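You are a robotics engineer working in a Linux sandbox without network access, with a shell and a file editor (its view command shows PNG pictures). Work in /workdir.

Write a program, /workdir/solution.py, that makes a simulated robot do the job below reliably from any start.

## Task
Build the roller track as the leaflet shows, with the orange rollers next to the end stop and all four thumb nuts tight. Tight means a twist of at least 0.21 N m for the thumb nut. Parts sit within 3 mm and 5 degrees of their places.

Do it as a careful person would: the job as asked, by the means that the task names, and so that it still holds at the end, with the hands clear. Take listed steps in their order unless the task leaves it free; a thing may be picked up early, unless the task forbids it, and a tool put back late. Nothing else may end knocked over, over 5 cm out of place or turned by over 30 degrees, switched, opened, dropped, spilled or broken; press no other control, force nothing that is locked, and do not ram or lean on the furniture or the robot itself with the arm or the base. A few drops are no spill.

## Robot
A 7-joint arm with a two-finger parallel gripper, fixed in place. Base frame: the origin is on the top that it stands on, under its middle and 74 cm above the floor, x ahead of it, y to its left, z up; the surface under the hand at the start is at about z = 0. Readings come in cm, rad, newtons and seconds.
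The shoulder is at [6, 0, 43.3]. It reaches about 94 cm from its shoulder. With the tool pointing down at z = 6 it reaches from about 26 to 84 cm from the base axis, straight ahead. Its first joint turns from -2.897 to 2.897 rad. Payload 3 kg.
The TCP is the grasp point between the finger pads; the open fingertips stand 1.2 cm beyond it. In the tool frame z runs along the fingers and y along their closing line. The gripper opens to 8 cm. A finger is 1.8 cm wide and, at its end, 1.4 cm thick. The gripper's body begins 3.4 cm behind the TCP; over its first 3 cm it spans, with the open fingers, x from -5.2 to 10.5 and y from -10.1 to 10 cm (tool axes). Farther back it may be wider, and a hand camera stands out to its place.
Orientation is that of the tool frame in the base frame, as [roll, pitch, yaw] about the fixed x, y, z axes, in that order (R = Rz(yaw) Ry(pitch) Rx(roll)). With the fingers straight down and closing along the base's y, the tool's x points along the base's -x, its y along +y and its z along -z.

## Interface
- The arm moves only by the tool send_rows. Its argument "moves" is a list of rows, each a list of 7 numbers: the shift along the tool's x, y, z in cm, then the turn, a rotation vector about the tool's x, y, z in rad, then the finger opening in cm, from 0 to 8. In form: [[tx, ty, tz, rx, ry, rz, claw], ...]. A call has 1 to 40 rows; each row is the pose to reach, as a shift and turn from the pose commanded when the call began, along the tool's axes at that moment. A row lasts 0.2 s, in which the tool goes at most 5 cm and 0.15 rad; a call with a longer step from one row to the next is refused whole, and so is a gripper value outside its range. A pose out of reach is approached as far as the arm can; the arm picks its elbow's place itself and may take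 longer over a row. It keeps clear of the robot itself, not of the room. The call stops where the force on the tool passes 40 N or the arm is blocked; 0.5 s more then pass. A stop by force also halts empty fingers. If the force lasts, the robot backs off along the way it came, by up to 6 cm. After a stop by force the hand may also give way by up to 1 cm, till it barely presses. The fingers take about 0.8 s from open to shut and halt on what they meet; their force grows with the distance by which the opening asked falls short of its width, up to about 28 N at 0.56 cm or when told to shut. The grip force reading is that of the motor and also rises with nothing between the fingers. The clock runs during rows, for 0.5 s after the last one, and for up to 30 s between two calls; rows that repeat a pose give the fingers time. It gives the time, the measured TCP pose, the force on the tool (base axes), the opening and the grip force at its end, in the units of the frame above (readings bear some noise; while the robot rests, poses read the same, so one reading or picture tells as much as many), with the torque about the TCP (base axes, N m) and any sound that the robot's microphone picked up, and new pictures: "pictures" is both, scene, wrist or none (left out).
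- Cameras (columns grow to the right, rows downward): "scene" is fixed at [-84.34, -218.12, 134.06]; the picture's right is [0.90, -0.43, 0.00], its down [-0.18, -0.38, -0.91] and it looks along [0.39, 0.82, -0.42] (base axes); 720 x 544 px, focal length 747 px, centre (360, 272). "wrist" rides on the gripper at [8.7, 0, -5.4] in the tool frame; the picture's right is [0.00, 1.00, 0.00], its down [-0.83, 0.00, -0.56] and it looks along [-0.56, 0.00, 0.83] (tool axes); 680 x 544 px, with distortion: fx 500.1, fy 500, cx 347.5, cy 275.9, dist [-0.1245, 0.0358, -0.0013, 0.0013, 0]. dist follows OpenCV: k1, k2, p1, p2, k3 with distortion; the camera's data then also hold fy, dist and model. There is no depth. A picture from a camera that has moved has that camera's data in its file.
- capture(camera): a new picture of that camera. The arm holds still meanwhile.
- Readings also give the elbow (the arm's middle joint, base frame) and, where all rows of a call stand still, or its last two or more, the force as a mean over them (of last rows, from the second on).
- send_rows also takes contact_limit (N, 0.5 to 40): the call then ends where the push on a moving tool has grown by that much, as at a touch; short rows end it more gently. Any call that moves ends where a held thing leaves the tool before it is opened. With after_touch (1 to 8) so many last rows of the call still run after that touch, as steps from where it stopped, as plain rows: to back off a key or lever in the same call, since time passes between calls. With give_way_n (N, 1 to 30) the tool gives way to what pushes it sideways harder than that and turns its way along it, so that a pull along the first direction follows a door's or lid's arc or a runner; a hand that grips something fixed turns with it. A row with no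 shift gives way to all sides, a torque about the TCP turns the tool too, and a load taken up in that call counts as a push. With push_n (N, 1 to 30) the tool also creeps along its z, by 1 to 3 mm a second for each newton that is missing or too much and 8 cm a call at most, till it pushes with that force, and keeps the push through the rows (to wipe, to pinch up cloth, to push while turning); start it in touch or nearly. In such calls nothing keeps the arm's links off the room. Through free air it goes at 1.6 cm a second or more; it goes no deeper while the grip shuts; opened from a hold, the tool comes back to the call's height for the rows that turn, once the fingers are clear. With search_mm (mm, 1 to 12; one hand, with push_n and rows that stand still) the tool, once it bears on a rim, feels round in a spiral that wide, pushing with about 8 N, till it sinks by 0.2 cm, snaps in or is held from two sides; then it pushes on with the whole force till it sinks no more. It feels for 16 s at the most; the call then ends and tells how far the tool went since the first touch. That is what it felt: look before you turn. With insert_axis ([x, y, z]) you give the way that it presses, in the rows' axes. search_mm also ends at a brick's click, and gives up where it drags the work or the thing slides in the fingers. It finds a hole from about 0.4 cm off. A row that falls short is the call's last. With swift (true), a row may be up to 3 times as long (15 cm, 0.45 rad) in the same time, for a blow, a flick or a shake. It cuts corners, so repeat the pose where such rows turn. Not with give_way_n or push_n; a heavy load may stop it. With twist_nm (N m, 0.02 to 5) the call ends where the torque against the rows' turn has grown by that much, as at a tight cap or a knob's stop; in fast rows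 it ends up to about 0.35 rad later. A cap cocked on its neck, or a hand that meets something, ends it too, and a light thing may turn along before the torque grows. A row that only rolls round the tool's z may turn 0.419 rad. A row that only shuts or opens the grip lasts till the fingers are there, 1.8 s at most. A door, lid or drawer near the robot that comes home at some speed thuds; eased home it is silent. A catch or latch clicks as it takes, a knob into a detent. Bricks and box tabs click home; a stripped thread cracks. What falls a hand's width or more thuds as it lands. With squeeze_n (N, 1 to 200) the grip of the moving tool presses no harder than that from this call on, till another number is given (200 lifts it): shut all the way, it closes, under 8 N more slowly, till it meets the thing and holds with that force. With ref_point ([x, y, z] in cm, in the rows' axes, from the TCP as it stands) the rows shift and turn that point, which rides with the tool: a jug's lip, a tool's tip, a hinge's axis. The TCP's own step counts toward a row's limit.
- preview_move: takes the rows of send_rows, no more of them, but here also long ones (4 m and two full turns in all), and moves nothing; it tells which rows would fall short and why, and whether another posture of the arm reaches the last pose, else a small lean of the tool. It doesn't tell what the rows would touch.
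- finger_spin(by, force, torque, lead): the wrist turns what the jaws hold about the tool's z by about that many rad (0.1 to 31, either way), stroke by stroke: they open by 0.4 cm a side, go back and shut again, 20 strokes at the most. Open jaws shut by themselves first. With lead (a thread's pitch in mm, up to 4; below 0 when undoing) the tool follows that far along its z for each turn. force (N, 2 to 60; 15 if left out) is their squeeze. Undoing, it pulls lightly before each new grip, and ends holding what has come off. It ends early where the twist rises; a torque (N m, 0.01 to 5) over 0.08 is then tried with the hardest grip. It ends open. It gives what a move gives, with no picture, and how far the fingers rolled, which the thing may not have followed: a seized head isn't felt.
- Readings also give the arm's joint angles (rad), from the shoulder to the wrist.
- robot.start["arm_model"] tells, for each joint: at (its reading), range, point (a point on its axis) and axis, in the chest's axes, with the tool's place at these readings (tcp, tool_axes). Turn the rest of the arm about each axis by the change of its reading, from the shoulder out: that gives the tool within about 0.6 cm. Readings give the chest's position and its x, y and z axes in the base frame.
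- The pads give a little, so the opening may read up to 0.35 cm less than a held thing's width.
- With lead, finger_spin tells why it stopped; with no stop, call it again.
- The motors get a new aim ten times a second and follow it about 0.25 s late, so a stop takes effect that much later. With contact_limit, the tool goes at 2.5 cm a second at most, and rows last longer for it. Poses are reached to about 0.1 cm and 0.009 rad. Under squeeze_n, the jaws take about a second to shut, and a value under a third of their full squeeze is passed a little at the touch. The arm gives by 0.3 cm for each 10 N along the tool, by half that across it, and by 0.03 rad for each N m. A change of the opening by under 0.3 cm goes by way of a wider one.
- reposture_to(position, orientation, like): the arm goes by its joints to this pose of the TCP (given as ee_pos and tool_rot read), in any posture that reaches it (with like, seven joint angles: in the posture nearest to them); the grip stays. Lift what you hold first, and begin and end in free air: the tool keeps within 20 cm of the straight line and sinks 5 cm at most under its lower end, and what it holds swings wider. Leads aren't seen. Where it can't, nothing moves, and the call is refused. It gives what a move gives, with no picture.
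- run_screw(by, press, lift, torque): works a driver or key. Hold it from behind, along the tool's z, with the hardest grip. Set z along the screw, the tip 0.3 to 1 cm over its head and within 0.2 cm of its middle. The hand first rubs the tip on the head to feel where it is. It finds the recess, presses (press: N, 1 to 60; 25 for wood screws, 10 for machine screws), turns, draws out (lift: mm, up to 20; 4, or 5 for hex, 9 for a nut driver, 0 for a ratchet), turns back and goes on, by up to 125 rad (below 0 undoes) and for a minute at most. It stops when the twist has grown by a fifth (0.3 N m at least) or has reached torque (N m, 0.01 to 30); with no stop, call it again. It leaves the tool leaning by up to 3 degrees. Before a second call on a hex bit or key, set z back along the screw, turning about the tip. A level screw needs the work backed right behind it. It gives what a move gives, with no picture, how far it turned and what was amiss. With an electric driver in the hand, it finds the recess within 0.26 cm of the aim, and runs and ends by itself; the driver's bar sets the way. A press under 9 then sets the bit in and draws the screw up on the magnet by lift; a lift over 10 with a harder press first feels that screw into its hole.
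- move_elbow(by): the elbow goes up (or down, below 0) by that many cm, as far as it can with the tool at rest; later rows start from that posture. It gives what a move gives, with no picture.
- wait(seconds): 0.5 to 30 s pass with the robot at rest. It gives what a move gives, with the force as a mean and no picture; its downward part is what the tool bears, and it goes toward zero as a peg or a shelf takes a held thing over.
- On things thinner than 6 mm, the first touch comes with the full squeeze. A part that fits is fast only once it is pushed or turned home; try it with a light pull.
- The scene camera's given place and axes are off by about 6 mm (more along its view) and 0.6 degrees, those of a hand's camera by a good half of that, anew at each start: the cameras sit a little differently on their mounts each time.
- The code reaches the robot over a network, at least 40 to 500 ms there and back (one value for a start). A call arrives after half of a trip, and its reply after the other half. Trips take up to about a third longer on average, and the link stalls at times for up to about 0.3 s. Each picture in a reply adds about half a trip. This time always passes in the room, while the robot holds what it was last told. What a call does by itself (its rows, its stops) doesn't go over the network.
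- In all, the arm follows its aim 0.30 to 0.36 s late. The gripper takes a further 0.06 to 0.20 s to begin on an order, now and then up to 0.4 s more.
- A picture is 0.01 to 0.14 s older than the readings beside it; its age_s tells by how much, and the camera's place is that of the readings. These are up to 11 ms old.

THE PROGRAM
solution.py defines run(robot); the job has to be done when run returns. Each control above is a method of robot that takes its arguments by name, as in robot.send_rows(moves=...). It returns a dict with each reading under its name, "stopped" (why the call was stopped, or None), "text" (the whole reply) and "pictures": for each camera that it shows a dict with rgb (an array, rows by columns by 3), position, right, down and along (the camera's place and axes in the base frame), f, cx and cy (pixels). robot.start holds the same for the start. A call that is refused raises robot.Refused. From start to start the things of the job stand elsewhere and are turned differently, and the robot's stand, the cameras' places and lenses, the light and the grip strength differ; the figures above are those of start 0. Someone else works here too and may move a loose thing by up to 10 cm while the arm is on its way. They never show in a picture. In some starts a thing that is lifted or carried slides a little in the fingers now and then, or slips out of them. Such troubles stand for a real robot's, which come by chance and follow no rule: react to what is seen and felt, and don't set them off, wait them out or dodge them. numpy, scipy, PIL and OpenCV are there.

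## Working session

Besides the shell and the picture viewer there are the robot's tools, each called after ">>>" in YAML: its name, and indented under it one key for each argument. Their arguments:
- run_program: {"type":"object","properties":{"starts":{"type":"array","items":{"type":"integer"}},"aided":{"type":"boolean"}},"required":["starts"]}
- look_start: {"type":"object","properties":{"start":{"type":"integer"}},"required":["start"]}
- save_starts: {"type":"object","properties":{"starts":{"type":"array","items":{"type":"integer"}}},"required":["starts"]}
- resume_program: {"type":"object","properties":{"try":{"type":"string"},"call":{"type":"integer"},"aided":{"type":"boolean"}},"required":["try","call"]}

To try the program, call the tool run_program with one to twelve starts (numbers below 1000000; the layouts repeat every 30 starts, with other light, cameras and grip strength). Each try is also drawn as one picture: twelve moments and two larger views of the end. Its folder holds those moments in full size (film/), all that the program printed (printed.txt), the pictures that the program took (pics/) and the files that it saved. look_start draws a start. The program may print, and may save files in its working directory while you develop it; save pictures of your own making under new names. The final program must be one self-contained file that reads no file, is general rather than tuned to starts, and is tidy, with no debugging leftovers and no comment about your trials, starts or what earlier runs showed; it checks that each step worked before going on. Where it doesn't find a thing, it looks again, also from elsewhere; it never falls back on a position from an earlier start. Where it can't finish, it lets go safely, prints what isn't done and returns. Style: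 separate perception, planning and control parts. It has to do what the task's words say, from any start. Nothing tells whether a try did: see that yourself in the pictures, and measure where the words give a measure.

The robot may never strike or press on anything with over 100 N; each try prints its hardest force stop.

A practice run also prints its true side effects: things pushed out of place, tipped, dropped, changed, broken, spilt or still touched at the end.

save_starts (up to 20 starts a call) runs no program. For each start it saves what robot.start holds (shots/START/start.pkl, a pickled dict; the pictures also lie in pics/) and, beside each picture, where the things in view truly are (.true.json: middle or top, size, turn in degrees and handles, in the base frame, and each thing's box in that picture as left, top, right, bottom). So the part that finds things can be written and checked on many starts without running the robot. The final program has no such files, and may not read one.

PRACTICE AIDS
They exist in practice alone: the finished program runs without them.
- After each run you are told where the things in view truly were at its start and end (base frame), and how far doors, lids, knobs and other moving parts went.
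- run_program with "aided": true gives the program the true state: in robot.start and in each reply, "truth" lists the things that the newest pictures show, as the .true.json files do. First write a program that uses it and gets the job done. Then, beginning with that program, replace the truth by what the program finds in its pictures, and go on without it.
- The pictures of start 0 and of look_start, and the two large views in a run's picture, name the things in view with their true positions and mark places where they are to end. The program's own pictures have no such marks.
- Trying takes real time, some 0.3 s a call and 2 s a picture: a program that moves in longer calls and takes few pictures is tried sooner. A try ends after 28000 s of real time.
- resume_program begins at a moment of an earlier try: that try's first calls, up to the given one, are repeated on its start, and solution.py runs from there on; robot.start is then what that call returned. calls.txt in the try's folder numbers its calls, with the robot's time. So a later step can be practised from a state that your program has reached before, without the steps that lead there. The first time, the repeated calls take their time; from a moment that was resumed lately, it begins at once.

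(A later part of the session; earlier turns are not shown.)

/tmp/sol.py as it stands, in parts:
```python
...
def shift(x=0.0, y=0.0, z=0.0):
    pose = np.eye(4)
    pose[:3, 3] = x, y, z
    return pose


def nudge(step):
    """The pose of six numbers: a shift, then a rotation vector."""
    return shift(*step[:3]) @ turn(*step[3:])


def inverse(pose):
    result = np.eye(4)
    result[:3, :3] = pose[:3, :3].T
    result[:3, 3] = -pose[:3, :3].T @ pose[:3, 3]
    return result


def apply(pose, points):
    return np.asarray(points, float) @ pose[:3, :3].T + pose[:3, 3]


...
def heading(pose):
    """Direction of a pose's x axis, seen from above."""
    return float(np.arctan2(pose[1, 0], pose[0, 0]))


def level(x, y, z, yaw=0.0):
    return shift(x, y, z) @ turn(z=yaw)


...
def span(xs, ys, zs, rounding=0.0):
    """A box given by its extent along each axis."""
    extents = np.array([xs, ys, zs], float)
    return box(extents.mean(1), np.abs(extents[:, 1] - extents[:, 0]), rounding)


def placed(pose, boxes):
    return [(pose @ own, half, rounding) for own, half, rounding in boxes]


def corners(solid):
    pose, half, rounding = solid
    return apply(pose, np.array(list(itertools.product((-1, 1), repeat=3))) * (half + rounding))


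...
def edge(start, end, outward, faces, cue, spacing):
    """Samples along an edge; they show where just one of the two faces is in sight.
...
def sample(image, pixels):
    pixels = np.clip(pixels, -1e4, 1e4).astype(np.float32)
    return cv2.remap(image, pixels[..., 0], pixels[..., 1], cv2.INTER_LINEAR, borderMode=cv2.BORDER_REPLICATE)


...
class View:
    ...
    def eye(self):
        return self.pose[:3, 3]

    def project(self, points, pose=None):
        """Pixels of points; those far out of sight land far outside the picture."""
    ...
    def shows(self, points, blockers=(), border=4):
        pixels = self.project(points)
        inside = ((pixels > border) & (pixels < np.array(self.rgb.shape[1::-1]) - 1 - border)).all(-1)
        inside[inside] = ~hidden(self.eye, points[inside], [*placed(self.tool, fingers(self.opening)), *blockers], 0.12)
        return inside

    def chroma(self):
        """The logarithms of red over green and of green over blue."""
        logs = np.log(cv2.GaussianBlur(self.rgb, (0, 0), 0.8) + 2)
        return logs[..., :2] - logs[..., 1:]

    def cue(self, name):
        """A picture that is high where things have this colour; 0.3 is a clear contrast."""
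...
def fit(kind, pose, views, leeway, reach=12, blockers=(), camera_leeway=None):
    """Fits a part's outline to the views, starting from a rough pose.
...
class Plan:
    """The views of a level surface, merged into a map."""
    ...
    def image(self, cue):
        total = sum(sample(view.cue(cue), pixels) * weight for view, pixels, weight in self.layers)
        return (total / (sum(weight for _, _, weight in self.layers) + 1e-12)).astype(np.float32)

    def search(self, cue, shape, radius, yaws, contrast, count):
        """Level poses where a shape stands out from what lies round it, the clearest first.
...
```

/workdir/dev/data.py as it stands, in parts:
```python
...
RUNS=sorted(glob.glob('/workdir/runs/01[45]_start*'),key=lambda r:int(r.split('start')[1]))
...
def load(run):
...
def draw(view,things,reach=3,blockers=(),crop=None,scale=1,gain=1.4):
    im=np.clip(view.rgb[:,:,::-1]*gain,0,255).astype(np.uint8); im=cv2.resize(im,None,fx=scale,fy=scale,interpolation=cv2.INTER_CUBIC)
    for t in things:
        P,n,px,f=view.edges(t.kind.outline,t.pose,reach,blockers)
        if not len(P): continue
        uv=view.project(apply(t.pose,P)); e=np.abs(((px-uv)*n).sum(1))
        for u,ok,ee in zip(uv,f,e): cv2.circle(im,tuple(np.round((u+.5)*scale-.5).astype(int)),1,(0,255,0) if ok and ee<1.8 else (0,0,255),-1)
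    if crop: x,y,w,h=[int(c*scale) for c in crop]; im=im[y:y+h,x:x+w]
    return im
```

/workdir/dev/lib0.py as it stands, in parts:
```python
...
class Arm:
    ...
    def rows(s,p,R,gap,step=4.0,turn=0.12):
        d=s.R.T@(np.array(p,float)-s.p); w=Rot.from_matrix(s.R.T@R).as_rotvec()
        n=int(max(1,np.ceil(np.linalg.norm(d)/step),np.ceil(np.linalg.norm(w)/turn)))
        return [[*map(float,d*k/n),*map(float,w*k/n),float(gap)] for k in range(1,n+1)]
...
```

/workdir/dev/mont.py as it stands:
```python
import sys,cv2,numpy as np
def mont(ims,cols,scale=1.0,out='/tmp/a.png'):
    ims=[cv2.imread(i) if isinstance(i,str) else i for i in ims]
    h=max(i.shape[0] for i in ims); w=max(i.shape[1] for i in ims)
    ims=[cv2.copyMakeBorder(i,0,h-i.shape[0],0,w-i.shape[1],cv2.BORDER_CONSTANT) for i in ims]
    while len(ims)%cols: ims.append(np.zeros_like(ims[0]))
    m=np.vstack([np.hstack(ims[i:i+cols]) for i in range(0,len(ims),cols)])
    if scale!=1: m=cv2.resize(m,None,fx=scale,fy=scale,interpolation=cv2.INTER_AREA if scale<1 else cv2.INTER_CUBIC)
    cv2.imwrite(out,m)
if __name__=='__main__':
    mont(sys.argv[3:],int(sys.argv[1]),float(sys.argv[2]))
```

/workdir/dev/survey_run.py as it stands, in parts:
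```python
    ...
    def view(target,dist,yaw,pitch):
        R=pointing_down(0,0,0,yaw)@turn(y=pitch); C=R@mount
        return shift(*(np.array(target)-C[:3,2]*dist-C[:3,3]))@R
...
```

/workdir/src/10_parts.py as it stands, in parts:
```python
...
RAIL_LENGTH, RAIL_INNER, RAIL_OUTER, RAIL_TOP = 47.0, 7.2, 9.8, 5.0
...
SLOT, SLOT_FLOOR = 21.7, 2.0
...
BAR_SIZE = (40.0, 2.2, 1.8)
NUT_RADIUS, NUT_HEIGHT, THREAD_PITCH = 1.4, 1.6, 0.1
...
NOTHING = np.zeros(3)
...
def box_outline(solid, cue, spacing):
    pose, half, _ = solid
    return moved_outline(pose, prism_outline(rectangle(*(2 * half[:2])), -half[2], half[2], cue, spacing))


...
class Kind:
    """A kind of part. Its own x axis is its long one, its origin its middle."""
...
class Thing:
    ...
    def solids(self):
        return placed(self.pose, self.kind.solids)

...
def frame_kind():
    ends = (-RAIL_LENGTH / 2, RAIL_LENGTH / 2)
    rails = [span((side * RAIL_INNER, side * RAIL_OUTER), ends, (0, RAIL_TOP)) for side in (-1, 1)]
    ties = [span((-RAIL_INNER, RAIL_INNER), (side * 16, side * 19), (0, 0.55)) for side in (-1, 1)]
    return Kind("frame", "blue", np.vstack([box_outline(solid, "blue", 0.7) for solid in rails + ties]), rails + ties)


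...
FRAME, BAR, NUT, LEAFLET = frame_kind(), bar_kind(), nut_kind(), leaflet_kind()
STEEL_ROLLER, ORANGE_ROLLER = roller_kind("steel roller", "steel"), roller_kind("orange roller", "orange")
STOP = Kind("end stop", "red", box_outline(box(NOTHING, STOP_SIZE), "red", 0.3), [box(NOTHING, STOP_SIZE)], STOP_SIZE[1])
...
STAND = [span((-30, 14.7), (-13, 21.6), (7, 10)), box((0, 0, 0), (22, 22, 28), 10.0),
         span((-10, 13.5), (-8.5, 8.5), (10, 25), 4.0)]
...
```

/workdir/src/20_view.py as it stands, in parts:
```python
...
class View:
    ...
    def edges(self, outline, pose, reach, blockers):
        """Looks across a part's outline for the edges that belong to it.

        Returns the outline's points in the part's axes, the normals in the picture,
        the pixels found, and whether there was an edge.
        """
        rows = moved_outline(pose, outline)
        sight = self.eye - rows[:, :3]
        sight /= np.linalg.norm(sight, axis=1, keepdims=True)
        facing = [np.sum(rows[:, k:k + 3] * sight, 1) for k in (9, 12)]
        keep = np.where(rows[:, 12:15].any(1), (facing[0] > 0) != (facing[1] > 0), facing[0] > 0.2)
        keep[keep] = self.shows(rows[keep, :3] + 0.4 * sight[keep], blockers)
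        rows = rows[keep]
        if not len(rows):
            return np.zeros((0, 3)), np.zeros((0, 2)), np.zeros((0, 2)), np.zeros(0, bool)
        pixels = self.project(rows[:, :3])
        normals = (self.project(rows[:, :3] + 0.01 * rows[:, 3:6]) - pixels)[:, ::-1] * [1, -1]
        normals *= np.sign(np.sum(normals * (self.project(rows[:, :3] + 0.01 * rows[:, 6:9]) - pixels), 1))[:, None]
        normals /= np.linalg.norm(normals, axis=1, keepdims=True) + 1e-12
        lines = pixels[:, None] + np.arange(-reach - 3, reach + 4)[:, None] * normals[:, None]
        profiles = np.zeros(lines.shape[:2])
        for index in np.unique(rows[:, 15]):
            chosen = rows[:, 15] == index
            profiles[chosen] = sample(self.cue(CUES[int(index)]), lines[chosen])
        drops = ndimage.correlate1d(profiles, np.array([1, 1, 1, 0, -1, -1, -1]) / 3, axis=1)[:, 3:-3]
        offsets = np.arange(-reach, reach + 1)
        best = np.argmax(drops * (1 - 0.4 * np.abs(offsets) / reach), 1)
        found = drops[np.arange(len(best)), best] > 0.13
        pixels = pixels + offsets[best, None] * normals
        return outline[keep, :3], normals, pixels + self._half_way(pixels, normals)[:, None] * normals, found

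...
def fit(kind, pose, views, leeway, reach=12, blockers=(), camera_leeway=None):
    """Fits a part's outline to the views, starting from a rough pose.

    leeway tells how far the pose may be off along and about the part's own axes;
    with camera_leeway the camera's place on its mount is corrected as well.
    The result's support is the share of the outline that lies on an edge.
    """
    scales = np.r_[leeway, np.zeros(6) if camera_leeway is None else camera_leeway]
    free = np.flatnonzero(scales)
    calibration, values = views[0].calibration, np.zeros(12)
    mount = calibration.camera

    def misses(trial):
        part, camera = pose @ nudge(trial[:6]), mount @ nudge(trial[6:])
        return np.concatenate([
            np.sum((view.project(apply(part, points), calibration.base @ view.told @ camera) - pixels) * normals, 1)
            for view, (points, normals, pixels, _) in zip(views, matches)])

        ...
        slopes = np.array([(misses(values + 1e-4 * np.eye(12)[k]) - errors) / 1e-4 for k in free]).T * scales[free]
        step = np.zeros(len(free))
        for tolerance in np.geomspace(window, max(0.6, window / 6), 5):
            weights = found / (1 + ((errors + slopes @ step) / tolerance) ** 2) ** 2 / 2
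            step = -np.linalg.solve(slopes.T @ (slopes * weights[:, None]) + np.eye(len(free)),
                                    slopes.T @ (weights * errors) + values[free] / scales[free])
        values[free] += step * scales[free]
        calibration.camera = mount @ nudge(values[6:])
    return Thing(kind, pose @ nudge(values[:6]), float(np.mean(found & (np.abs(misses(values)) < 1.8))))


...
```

```bash
cd /workdir; python3 - <<'E'
s=open('src/10_parts.py').read()
s=s.replace('''    ends = (-RAIL_LENGTH / 2, RAIL_LENGTH / 2)
    rails = [span((side * RAIL_INNER, side * RAIL_OUTER), ends, (0, RAIL_TOP)) for side in (-1, 1)]
    ties = [span((-RAIL_INNER, RAIL_INNER), (side * 16, side * 19), (0, 0.55)) for side in (-1, 1)]
    return Kind("frame", "blue", np.vstack([box_outline(solid, "blue", 0.7) for solid in rails + ties]), rails + ties)
''','''    def rails(top):
        return [span((side * RAIL_INNER, side * RAIL_OUTER), (-RAIL_LENGTH / 2, RAIL_LENGTH / 2), (0, top))
                for side in (-1, 1)]

    bevel = 0.08
    ties = [span((-RAIL_INNER, RAIL_INNER), (side * 16, side * 19), (0, 0.55)) for side in (-1, 1)]
    outline = np.vstack([box_outline(solid, "blue", 0.7) for solid in rails(RAIL_TOP - bevel) + ties])
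    return Kind("frame", "blue", outline, rails(RAIL_TOP) + ties)
''')
open('src/10_parts.py','w').write(s)
E
cat > src/25_find.py <<'E'

# =============================================================================
# Perception: finding the frame and the parts
# =============================================================================

FRAME_CHROMA = np.array([-0.36, -0.34])
ON_TABLE = (1.0, 1.0, 0.05, 0.0, 0.0, 0.1)
CAMERA_LEEWAY = (0.4, 0.4, 0.4, 0.008, 0.008, 0.008)
TABLE_X, TABLE_Y = (-46.0, 22.0), (-58.0, 64.0)


def frame_shape(x, y):
    x, y = np.abs(x), np.abs(y)
    rails = (x > RAIL_INNER) & (x < RAIL_OUTER) & (y < RAIL_LENGTH / 2)
    return [rails | ((x < 7) & (y > 16) & (y < 19)), ((x < 5.5) & (y < 14)) | ((x > 11.5) & (x < 13) & (y < 24)),
            (x > 6) & (x < 11) & (y > 24.5) & (y < 27)]


def strip_shape(length, width, flanks, ends):
    """A strip, the two bands beside it and the two patches past its ends."""
    def shape(x, y):
        beside = [(np.abs(x) < length / 2) & (side * y > flanks[0]) & (side * y < flanks[1]) for side in (-1, 1)]
        beyond = [(np.abs(y) < width / 2) & (side * x > ends[0]) & (side * x < ends[1]) for side in (-1, 1)]
        return [(np.abs(x) < length / 2) & (np.abs(y) < width / 2), *beside, *beyond]
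    return shape


def nut_shape(x, y):
    radius = np.hypot(x, y)
    ring = (radius > 1.9) & (radius < 2.5)
    return [radius < 1.1, *[ring & (way > 1.3) for way in (x, -x, y, -y)]]


def half_turn(step):
    return np.radians(np.arange(-90, 90, step))


def spot_frame(views):
    """The rough pose of the frame in the views' coordinates, or None."""
    plan = Plan(views, (-10, 85), (-75, 75), 3.0, cell=0.5)
    for pose in plan.search("blue", frame_shape, 29, half_turn(3), 0.15, 3):
        yaw = heading(pose) + (np.pi if pose[:2, 0] @ pose[:2, 3] < 0 else 0.0)
        frame = fit(FRAME, level(*pose[:2, 3], 0.0, yaw), views, (1, 1, 0, 0, 0, 0.05), 16)
        if frame.support > 0.25:
            return frame.pose
    return None


def calibrate(views):
    """Moves the origin onto the frame, and corrects the camera's mount and colours by it."""
    calibration = views[0].calibration
    tops = np.array([[side * 9.2, y, RAIL_TOP] for side in (-1, 1) for y in np.linspace(-14, 14, 15)])
    chromas = [sample(view.chroma(), view.project(tops)[None])[0, view.shows(tops)] for view in views]
    calibration.cast = np.median(np.vstack(chromas), 0) - FRAME_CHROMA
    frame = Thing(FRAME, np.eye(4))
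    for reach in (24, 5):
        frame = fit(FRAME, frame.pose, views, (1, 1, 0.1, 0, 0, 0.02), reach, camera_leeway=CAMERA_LEEWAY)
    calibration.base = inverse(frame.pose) @ calibration.base

    # The camera's reported place is the tool's reading plus the mount plus a small fixed offset.
    slopes = np.vstack([np.hstack([view.reading[:3, :3], np.eye(3)]) for view in views] + [0.3 * np.eye(6)[3:]])
    gaps = np.concatenate([view.told[:3, 3] - view.reading[:3, 3] for view in views] + [NOTHING])
    calibration.tool_offset = np.linalg.lstsq(slopes, gaps, rcond=None)[0][3:]
    return frame.support


def slot_end(views):
    """The end of the frame (-1 or 1 along y) that has the deep slot for the stop."""
    def darkness(end):
        across = [[side * 7.8, end * (SLOT + step), RAIL_TOP] for side in (-1, 1) for step in (-1.0, 0.0, 1.0)]
        points = np.array(across).reshape(2, 3, 3)
        lights = np.vstack([sample(view.cue("light"), view.project(points))[view.shows(points).all(1)] for view in views])
        return np.mean(lights @ [0.5, -1.0, 0.5]) if len(lights) else 0.0
    return max((-1, 1), key=darkness)


def distinct(things, apart):
    """The best supported things, without those found twice."""
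    result = []
    for thing in sorted(things, key=lambda thing: -thing.support):
        if all(np.linalg.norm(thing.place - other.place) > apart for other in result):
            result.append(thing)
    return result


def find_nuts(views, blockers, xs=TABLE_X, ys=TABLE_Y):
    plan = Plan(views, xs, ys, 1.0, 0.25, blockers)
    spots = plan.search("black", nut_shape, 2.6, [0.0], 0.2, 16)
    nuts = [fit(NUT, level(*spot[:2, 3], NUT_HEIGHT / 2), views, (0.5, 0.5, 0.05, 0, 0, 0), 8, blockers) for spot in spots]
    return distinct([nut for nut in nuts if nut.support > 0.0], 2.0)


def find_bars(views, blockers, xs=TABLE_X, ys=TABLE_Y):
    plan = Plan(views, xs, ys, 1.3, 0.4, blockers)
    spots = plan.search("yellow", strip_shape(39, 1.6, (1.9, 2.8), (20.7, 22.5)), 23, half_turn(2), 0.2, 6)
    bars = [fit(BAR, level(*spot[:2, 3], BAR_SIZE[2] / 2, heading(spot)), views, ON_TABLE, 14, blockers) for spot in spots]
    return distinct([bar for bar in bars if bar.support > 0.0], 1.8)


def find_stops(views, blockers, xs=TABLE_X, ys=TABLE_Y):
    plan = Plan(views, xs, ys, 5.5, 0.4, blockers)
    spots = plan.search("red", strip_shape(15, 1.0, (4.5, 5.5), (10, 12)), 13, half_turn(4), 0.15, 3)
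    stops = [fit(STOP, level(*spot[:2, 3], 4.4, heading(spot)), views, (1, 1, 0.5, 0.03, 0.01, 0.1), 20, blockers)
             for spot in spots]
    return distinct([stop for stop in stops if stop.support > 0.0], 3.0)


def find_rollers(views, blockers, xs=TABLE_X, ys=TABLE_Y):
    plan = Plan(views, xs, ys, 3.0, 0.25, blockers, sharpness=16)
    rollers = []
    for kind in (STEEL_ROLLER, ORANGE_ROLLER):
        for spot in plan.search(kind.cue, strip_shape(12, 1.4, (1.7, 2.4), (7.3, 8)), 8.2, half_turn(5), 0.15, 12):
            rollers.append(fit(kind, spot, views, (0.5, 0.5, 1.5, 0, 0.02, 0.05), 8, blockers))
    return distinct([roller for roller in rollers if roller.support > 0.0], 2.2)

E
cat >> dev/data.py <<'E'
def setup(run):
    V,cal,F,U,st=load(run)
    cal.base=inverse(spot_frame([V['first']]))
    hi=[V[k] for k in('mid','right','left','leaf')]
    cal.base=inverse(fit(FRAME,np.eye(4),hi,(1,1,0,0,0,.03),14).pose)@cal.base
    allv=hi+[v for k,v in V.items() if k.startswith('cal')]
    sup=calibrate(allv)
    B=cal.base@shift(*cal.tool_offset)
    for t in U: t['p']=apply(B,t['centre']); t['a']=np.radians(t['yaw'])+heading(B)
    return V,cal,U,st,allv
def compare(things,U,name):
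    out=[]
    for t in things:
        c=[u for u in U if name in u['name']]; u=min(c,key=lambda u:np.linalg.norm(u['p']-t.place)); d=t.place-u['p']
        out.append('%.2f:'%t.support+('(%.2f %.2f %.2f)'%tuple(d) if np.linalg.norm(d)<1.2 else 'X(%.0f %.0f %.0f)'%tuple(t.place)))
    return '%s[%d] '%(name,len([u for u in U if name in u['name']]))+' '.join(out)
E
cat > /tmp/t.py <<'E'
import sys; sys.path.insert(0,'/workdir/dev')
from data import *
for run in RUNS:
    V,cal,U,st,allv=setup(run); t=time.time()
    S=[V[k] for k in('mid','right','left','nuts')]
    bl=placed(cal.base,STAND)+FRAME.solids[:2]
    print(run[-7:],'cast',cal.cast,'slot',slot_end(allv))
    print('  ',compare(find_nuts(S,bl)[:7],U,'nut'))
    print('  ',compare(find_bars(S,bl),U,'bar'),compare(find_stops(S,bl),U,'stop'),'%.1f'%(time.time()-t))
E
python3 /tmp/t.py
```

```text
_start1 cast [ 0.01 -0.03] slot -1
   nut[4] 0.94:(0.03 0.04 0.19) 0.93:(0.06 0.01 0.18) 0.88:(0.07 0.02 0.18) 0.86:(0.01 -0.03 0.18) 0.53:X(-6 -35 1) 0.48:X(6 -36 1) 0.44:X(-6 44 1)
   bar[2] 1.00:(0.05 0.06 0.12) 0.99:(0.06 0.03 0.14) 0.73:X(-12 -3 1) 0.71:X(-24 -9 1) 0.71:X(-23 -1 1) stop[1] 0.96:(0.04 -0.03 -0.12) 5.8
_start3 cast [0.03 0.01] slot -1
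   nut[4] 0.99:(0.03 -0.08 0.03) 0.98:(-0.01 -0.04 0.04) 0.92:(-0.03 -0.04 0.02) 0.88:(0.03 -0.03 0.03) 0.46:X(6 -40 1) 0.45:X(-6 -40 1) 0.43:X(-6 -31 1)
   bar[2] 0.98:(0.03 -0.05 -0.03) 0.98:(-0.02 -0.02 0.01) 0.71:X(-22 -10 1) 0.69:X(-23 -1 1) 0.60:X(-24 2 1) 0.54:X(-24 7 1) stop[1] 0.97:(0.01 -0.06 0.12) 5.8
_start4 cast [-0.02  0.04] slot -1
   nut[4] 0.99:(0.01 -0.05 0.13) 0.97:(0.03 -0.02 0.12) 0.96:(0.00 -0.05 0.13) 0.92:(-0.05 -0.05 0.13) 0.50:X(-10 24 1) 0.48:X(-6 -40 1) 0.41:X(-6 -36 1)
   bar[2] 0.99:(-0.06 -0.05 0.08) 0.97:(-0.04 -0.08 0.11) 0.76:X(-21 -17 1) 0.67:X(-20 -8 1) 0.66:X(-12 10 1) stop[1] 0.87:(-0.04 -0.08 0.18) 6.0
_start9 cast [0.01 0.03] slot -1
   nut[4] 0.96:(0.06 0.05 0.12) 0.91:(0.01 0.04 0.11) 0.91:(0.06 0.00 0.12) 0.51:X(-13 -16 1) 0.46:X(-5 -40 1) 0.46:X(-12 -10 1) 0.46:X(-13 -13 1)
   bar[2] 0.99:(0.00 0.05 0.11) 0.96:(-0.03 -0.03 0.07) 0.69:X(-22 -1 1) 0.69:X(-21 7 1) 0.63:X(-22 -4 1) stop[1] 0.95:(0.03 -0.05 0.05) 5.7
start12 cast [0.02 0.01] slot -1
   nut[4] 0.97:(0.04 -0.02 0.07) 0.95:(0.02 0.04 0.05) 0.91:(-0.02 0.06 0.06) 0.43:X(-5 -40 1) 0.39:X(-16 13 1) 0.38:X(-5 -36 1) 0.38:X(-6 -32 1)
   bar[2] 0.99:(-0.02 -0.04 0.02) 0.99:(0.00 -0.04 0.04) 0.71:X(-17 -4 1) 0.68:X(-18 4 1) 0.68:X(-24 -10 1) 0.51:X(-18 10 1) stop[1] 0.94:(-0.05 -0.13 0.05) 6.2
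start13 cast [-0.09 -0.1 ] slot -1
   nut[4] 0.96:(-0.04 0.06 0.16) 0.87:(0.01 0.03 0.17) 0.86:(-0.06 0.01 0.16) 0.48:X(-6 30 1) 0.47:X(-6 44 1) 0.46:X(-0 -36 1) 0.46:X(-6 39 1)
   bar[2] 0.99:(-0.02 0.04 0.12) 0.98:(-0.09 0.08 0.11) 0.73:X(-13 -7 1) 0.70:X(-14 1 1) stop[1] 0.99:(-0.05 -0.07 -0.08) 5.8
start16 cast [0.01 0.02] slot -1
   nut[4] 0.98:(0.07 0.00 0.14) 0.98:(0.02 0.05 0.14) 0.94:(0.03 0.03 0.15) 0.92:(-0.03 0.03 0.14) 0.45:X(-6 -36 1) 0.41:X(-6 -40 1) 0.39:X(-6 -31 1)
   bar[2] 0.99:(0.01 0.08 0.09) 0.98:(-0.00 0.01 0.10) 0.71:X(-23 -3 1) 0.70:X(-12 -3 1) 0.67:X(-12 -5 1) stop[1] 0.91:(0.01 -0.01 0.02) 5.9
start17 cast [-0.05 -0.04] slot -1
   nut[4] 0.94:(0.06 -0.00 0.09) 0.93:(-0.03 -0.01 0.09) 0.85:(-0.04 -0.06 0.09) 0.79:(-0.06 -0.06 0.08) 0.55:X(4 -36 1) 0.46:X(-6 -40 1) 0.45:X(-3 -36 1)
   bar[2] 0.99:(0.05 -0.03 0.04) 0.98:(0.03 0.02 0.04) 0.65:X(-24 0 1) 0.60:X(-18 4 1) 0.58:X(-19 -12 1) 0.46:X(-24 8 1) stop[1] 0.99:(0.01 -0.07 -0.04) 6.0
start18 cast [ 0.02 -0.01] slot -1
   nut[4] 0.99:(0.08 -0.04 0.14) 0.98:(0.09 -0.01 0.15) 0.96:(0.06 0.01 0.15) 0.93:(0.04 -0.02 0.15) 0.59:X(-3 -36 1) 0.50:X(-14 14 1) 0.48:X(-6 44 1)
   bar[2] 0.99:(0.03 0.06 0.10) 0.82:X(-25 -5 1) 0.79:X(-26 -8 1) 0.79:(0.04 0.02 0.10) 0.66:X(-23 5 1) stop[1] 0.90:(0.03 -0.04 0.00) 5.8
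start19 cast [0.01 0.02] slot -1
   nut[4] 0.96:(-0.04 -0.05 0.15) 0.92:(0.06 0.03 0.16) 0.89:(-0.02 -0.06 0.06) 0.89:(-0.03 -0.02 0.16) 0.54:X(-3 -36 1) 0.51:X(-6 44 1) 0.46:X(-6 -31 1)
   bar[2] 0.99:(0.04 0.01 0.12) 0.98:(0.04 -0.01 0.12) 0.67:X(-12 -7 1) 0.66:X(-23 2 1) 0.63:X(-12 4 1) 0.62:X(-22 -9 1) stop[1] 0.92:(0.00 -0.06 -0.06) 6.5
start20 cast [0.02 0.01] slot -1
   nut[4] 1.00:(0.05 0.04 0.09) 0.95:(-0.02 -0.03 0.09) 0.92:(-0.06 -0.01 0.09) 0.91:(0.06 0.01 0.09) 0.54:X(-14 -27 1) 0.46:X(-6 -40 1) 0.41:X(-6 -36 1)
   bar[2] 0.99:(0.03 -0.02 0.06) 0.86:(0.06 0.05 0.05) 0.63:X(-19 -5 1) 0.61:X(-13 -13 1) 0.58:X(-14 0 1) 0.48:X(-14 3 1) stop[1] 0.96:(0.02 -0.02 -0.15) 6.8
start23 cast [-0.01 -0.01] slot -1
   nut[4] 0.97:(-0.03 0.01 0.09) 0.95:(0.02 0.02 0.10) 0.95:(-0.04 -0.06 0.10) 0.89:(-0.05 -0.07 0.10) 0.46:X(-5 44 1) 0.46:X(-14 14 1) 0.41:X(-6 -36 1)
   bar[2] 0.97:(-0.04 0.00 0.05) 0.83:(0.02 -0.01 0.05) 0.71:X(-21 -1 1) 0.66:X(-22 7 1) 0.58:X(-22 9 1) stop[1] 0.99:(-0.05 -0.10 -0.25) 6.7
start27 cast [ 0.   -0.02] slot -1
   nut[4] 0.98:(0.02 0.04 0.08) 0.97:(0.08 0.07 0.08) 0.94:(0.04 0.03 0.09) 0.51:X(-5 44 1) 0.48:X(-6 -40 1) 0.45:X(-6 -35 1) 0.41:X(-6 30 1)
   bar[2] 0.99:(0.05 0.04 0.04) 0.92:(-0.04 0.02 0.04) 0.67:X(-16 1 1) 0.58:X(-15 -10 1) 0.49:X(-22 -8 1) 0.47:X(-16 8 1) stop[1] 0.89:(-0.02 -0.04 -0.02) 6.9
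```

```bash
cd /workdir; python3 - <<'E'
s=open('src/20_view.py').read()
s=s.replace('''        Returns the outline's points in the part's axes, the normals in the picture,
        the pixels found, and whether there was an edge.''','''        Returns the outline's samples that are in sight, their normals in the picture,
        the pixels found, and whether there was an edge.''')
s=s.replace("return np.zeros((0, 3)), np.zeros((0, 2))","return rows, np.zeros((0, 2))")
s=s.replace("return outline[keep, :3], normals,","return outline[keep], normals,")
s=s.replace("np.sum((view.project(apply(part, points), calibration.base @ view.told @ camera) - pixels) * normals, 1)\n            for view, (points, normals, pixels, _) in","np.sum((view.project(apply(part, rows[:, :3]), calibration.base @ view.told @ camera) - pixels) * normals, 1)\n            for view, (rows, normals, pixels, _) in")
s=s.replace('''    return Thing(kind, pose @ nudge(values[:6]), float(np.mean(found & (np.abs(misses(values)) < 1.8))))''','''    hits = found & (np.abs(misses(values)) < 1.8)
    cues = np.concatenate([match[0][:, 15] for match in matches])
    return Thing(kind, pose @ nudge(values[:6]), float(np.mean([hits[cues == cue].mean() for cue in np.unique(cues)])))''')
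s=s.replace("The result's support is the share of the outline that lies on an edge.","The result's support is the share of the outline that lies on an edge; holes count half.")
open('src/20_view.py','w').write(s)
s=open('dev/data.py').read()
s=s.replace("        if not len(P): continue\n","        if not len(P): continue\n        P=P[:,:3]\n")
s+='''
def wire(view,im,solids,col=(255,0,255)):
    for sd in solids:
        c=corners(sd)
        for i in range(8):
            for k in (1,2,4):
                if not i&k:
                    p=view.project(np.linspace(c[i],c[i|k],20)); p=p[(np.abs(p)<1500).all(1)]
                    if len(p)>1: cv2.polylines(im,[np.round(p).astype(np.int32)],False,col,1)
    return im
'''
open('dev/data.py','w').write(s)
s=open('src/25_find.py').read()
s=s.replace("[0.0], 0.2, 16)","[0.0], 0.15, 50)")
open('src/25_find.py','w').write(s)
E
cat > /tmp/t.py <<'E'
import sys; sys.path.insert(0,'/workdir/dev')
from data import *
ims=[]
for run in RUNS:
    if run.split('start')[1] not in ('9','12','13','27','18','17'): continue
    V,cal,U,st,allv=setup(run); t=time.time()
    S=[V[k] for k in('mid','right','left','nuts')]
    bl=placed(cal.base,STAND)+FRAME.solids[:2]
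    N=find_nuts(S,bl); B=find_bars(S,bl)
    print(run[-7:],compare(N[:6],U,'nut'))
    print('  ',compare(B,U,'bar'),'%.1f'%(time.time()-t))
    if run.split('start')[1] in ('9','12','18'):
        for k in ('mid','left'): ims.append(wire(V[k],draw(V[k],N[:4]+B[:2],blockers=bl),placed(cal.base,STAND)))
mont(ims,2,0.9)
E
python3 /tmp/t.py
```

```text
_start9 nut[4] 0.97:(0.06 0.05 0.12) 0.94:(0.01 0.04 0.11) 0.94:(0.06 0.00 0.12) 0.91:(-0.00 -0.03 0.11) 0.58:X(-13 -16 1) 0.58:X(-13 -18 1)
   bar[2] 1.00:(0.00 0.05 0.11) 0.98:(-0.03 -0.03 0.07) 0.49:X(-21 7 1) 0.41:X(-22 -1 1) 0.38:X(-22 -4 1) 5.2
start12 nut[4] 0.98:(0.04 -0.02 0.07) 0.96:(0.02 0.04 0.05) 0.94:(-0.02 0.06 0.06) 0.93:(-0.05 -0.06 0.07) 0.54:X(3 -36 1) 0.53:X(-2 44 1)
   bar[2] 0.99:(-0.02 -0.04 0.02) 0.99:(0.00 -0.04 0.04) 0.51:X(-17 -4 1) 0.50:X(-18 4 1) 0.48:X(-24 -10 1) 0.31:X(-18 10 1) 5.0
start13 nut[4] 0.97:(-0.04 0.06 0.16) 0.90:(-0.06 0.01 0.16) 0.87:(0.01 0.03 0.17) 0.57:X(6 44 1) 0.57:X(-2 44 1) 0.55:X(-0 -36 1)
   bar[2] 0.99:(-0.02 0.04 0.12) 0.99:(-0.09 0.08 0.11) 0.52:X(-13 -7 1) 0.51:X(-14 1 1) 4.8
start17 nut[4] 0.96:(0.06 -0.00 0.09) 0.95:(-0.03 -0.01 0.09) 0.89:(-0.04 -0.06 0.09) 0.86:(-0.06 -0.06 0.08) 0.61:X(4 -36 1) 0.56:X(-3 -36 1)
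   bar[2] 0.99:(0.05 -0.03 0.04) 0.99:(0.03 0.02 0.04) 0.46:X(-24 0 1) 0.36:X(-18 4 1) 0.34:X(-19 -12 1) 0.27:X(-24 8 1) 4.7
start18 nut[4] 0.99:(0.08 -0.04 0.14) 0.99:(0.09 -0.01 0.15) 0.97:(0.06 0.01 0.15) 0.95:(0.04 -0.02 0.15) 0.67:X(-14 -28 1) 0.64:X(-3 -36 1)
   bar[2] 0.99:(0.03 0.06 0.10) 0.88:(0.04 0.02 0.10) 0.51:X(-23 5 1) 0.45:X(-25 -5 1) 0.44:X(-26 -8 1) 5.1
start27 nut[4] 0.99:(0.02 0.04 0.08) 0.98:(0.08 0.07 0.08) 0.96:(0.04 0.03 0.09) 0.94:(0.06 -0.00 0.08) 0.69:X(4 -36 1) 0.54:X(-5 44 1)
   bar[2] 0.99:(0.05 0.04 0.04) 0.95:(-0.04 0.02 0.04) 0.45:X(-16 1 1) 0.44:X(-15 -10 1) 0.29:X(-22 -8 1) 0.28:X(-16 8 1) 5.1
```

View /tmp/a.png

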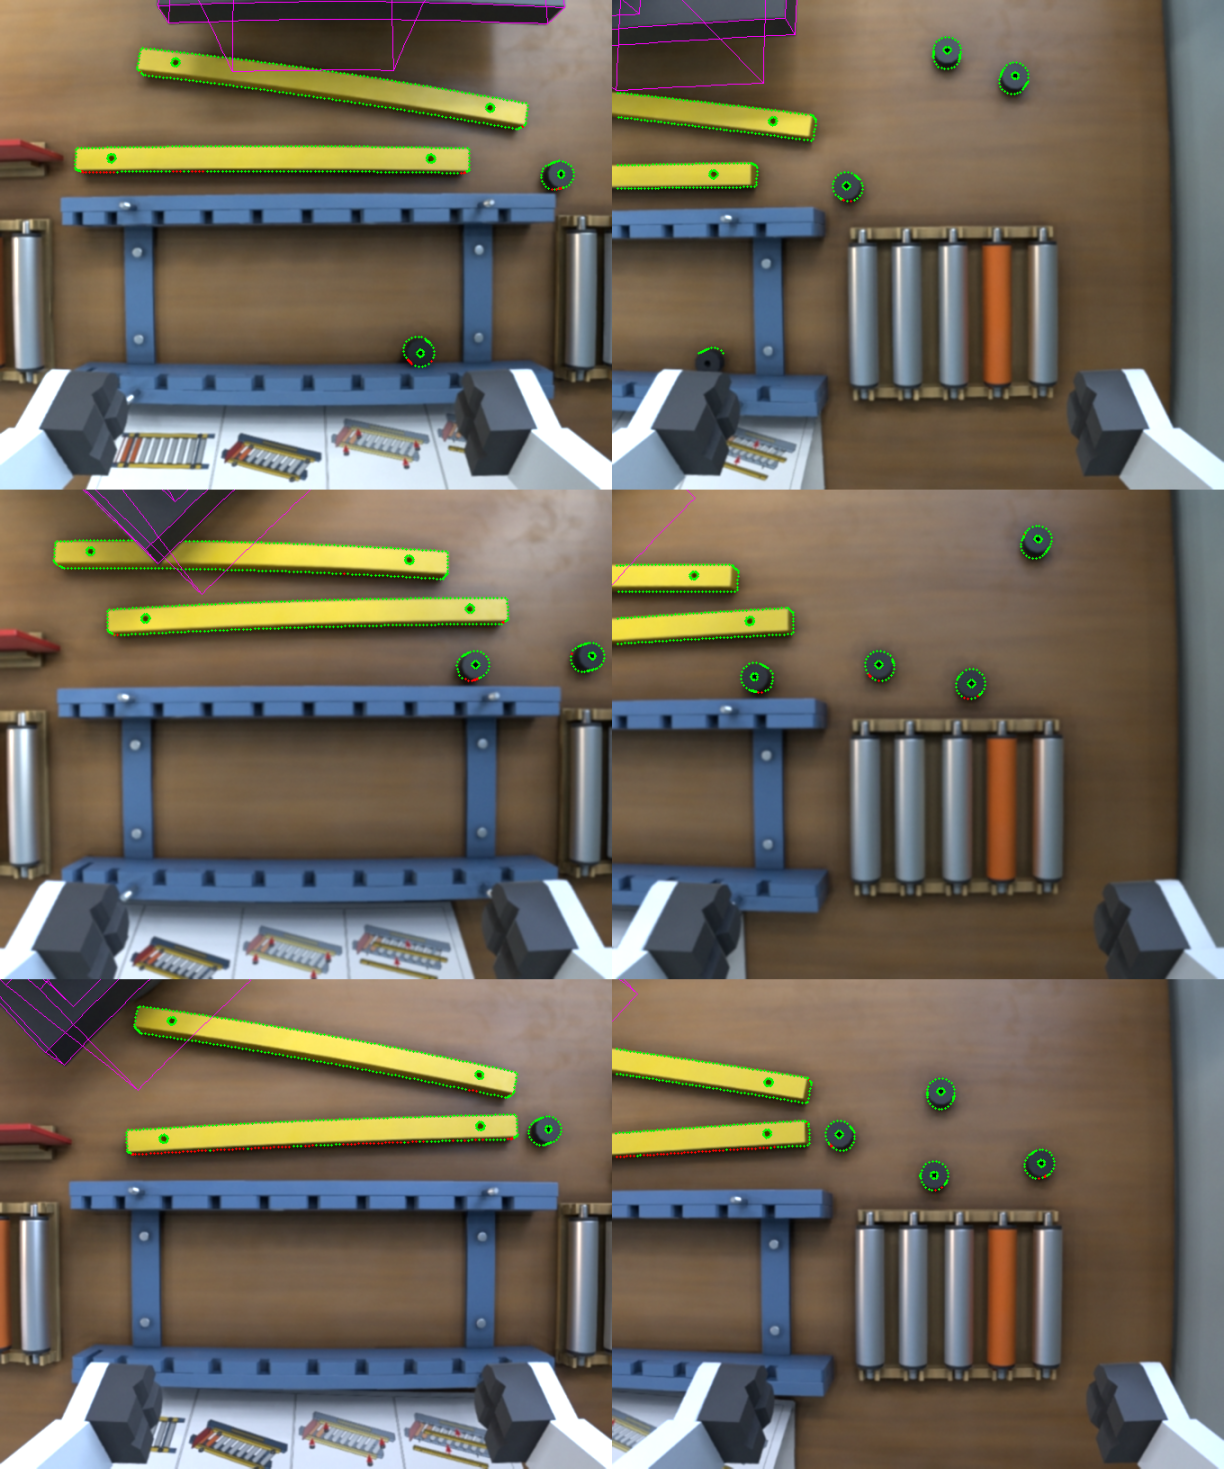

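```bash
cd /workdir; cat > /tmp/t.py <<'E'
import sys; sys.path.insert(0,'/workdir/dev')
from data import *
run=[r for r in RUNS if r.endswith('t13')][0]
V,cal,U,st,allv=setup(run)
S=[V[k] for k in('mid','right','left','nuts')]
bl=placed(cal.base,STAND[:1])+FRAME.solids[:2]
P=Plan(S,(-20,12),(10,50),1.0,0.25,bl); im=P.image('black')
print([ (p[:2,3].round(1).tolist()) for p in P.search('black',nut_shape,2.6,[0.],0.1,50)])
a=cv2.resize(np.clip((im+5.6)*120,0,255).astype(np.uint8)*P.seen.astype(np.uint8),None,fx=4,fy=4)
ims=[cv2.cvtColor(a,cv2.COLOR_GRAY2BGR)]
n=fit(NUT,level(-4.8,19.9,.8),S,(.5,.5,.05,0,0,0),8,bl); print(n.support,n.place)
ims.append(draw(V['mid'],[n],blockers=bl,crop=(500,220,130,110),scale=4,gain=2))
R=find_rollers([V['rackA'],V['rackB']],bl,(-12,12),(-50,52)); print(compare(R,U,'roller'),[r.kind.name[0] for r in R])
R=R[:9]
ims.append(draw(V['rackA'],R,crop=(150,100,280,130),scale=3,gain=2))
ims.append(draw(V['rackBh'],R,crop=(0,0,460,130),scale=2,gain=2))
mont(ims,2)
E
python3 /tmp/t.py
```

```text
[[-12.2, 46.5], [-6.0, 43.5], [-6.0, 38.8], [-14.2, 24.2], [-6.0, 29.8], [-6.0, 34.2], [-13.5, 11.8], [-13.8, 14.8], [-2.8, 38.8], [1.0, 38.8], [6.8, 38.5], [5.5, 38.8], [-2.5, 43.5], [3.8, 43.2], [6.0, 43.2], [0.5, 29.8], [-6.5, 20.2], [-2.2, 34.2], [6.8, 34.2], [3.0, 34.2], [6.8, 29.8], [-6.0, 47.0], [-6.5, 15.0], [9.8, 32.0], [9.8, 40.8], [-3.8, 19.5], [9.2, 27.8], [-3.0, 47.5], [9.5, 45.5], [-6.2, 26.2], [-0.2, 15.2], [-1.2, 25.8], [1.0, 19.5], [0.5, 47.2], [4.0, 47.2], [9.5, 36.5], [5.2, 25.8], [-6.5, 11.8], [-19.5, 22.2], [6.5, 20.0], [5.2, 19.8], [5.2, 15.2], [6.5, 15.0], [-9.2, 41.8], [-9.2, 37.2], [-9.2, 32.8], [4.0, 15.5], [8.0, 23.8], [-9.2, 31.2], [3.8, 19.5]]
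0.71875 [-4.76 20.02  0.81]
roller[9] 0.72:(-0.01 0.04 0.12) 0.72:(-0.01 0.02 0.14) 0.65:(-0.01 0.08 0.11) 0.61:(-0.02 0.05 0.12) 0.61:(0.05 -0.60 0.21) 0.60:(0.01 0.30 0.07) 0.55:(-0.20 -0.01 0.74) 0.49:X(-0 32 4) 0.39:X(2 -38 4) 0.38:X(1 36 4) 0.21:X(-5 28 3) ['s', 's', 'o', 'o', 's', 's', 's', 's', 's', 's', 's']
```

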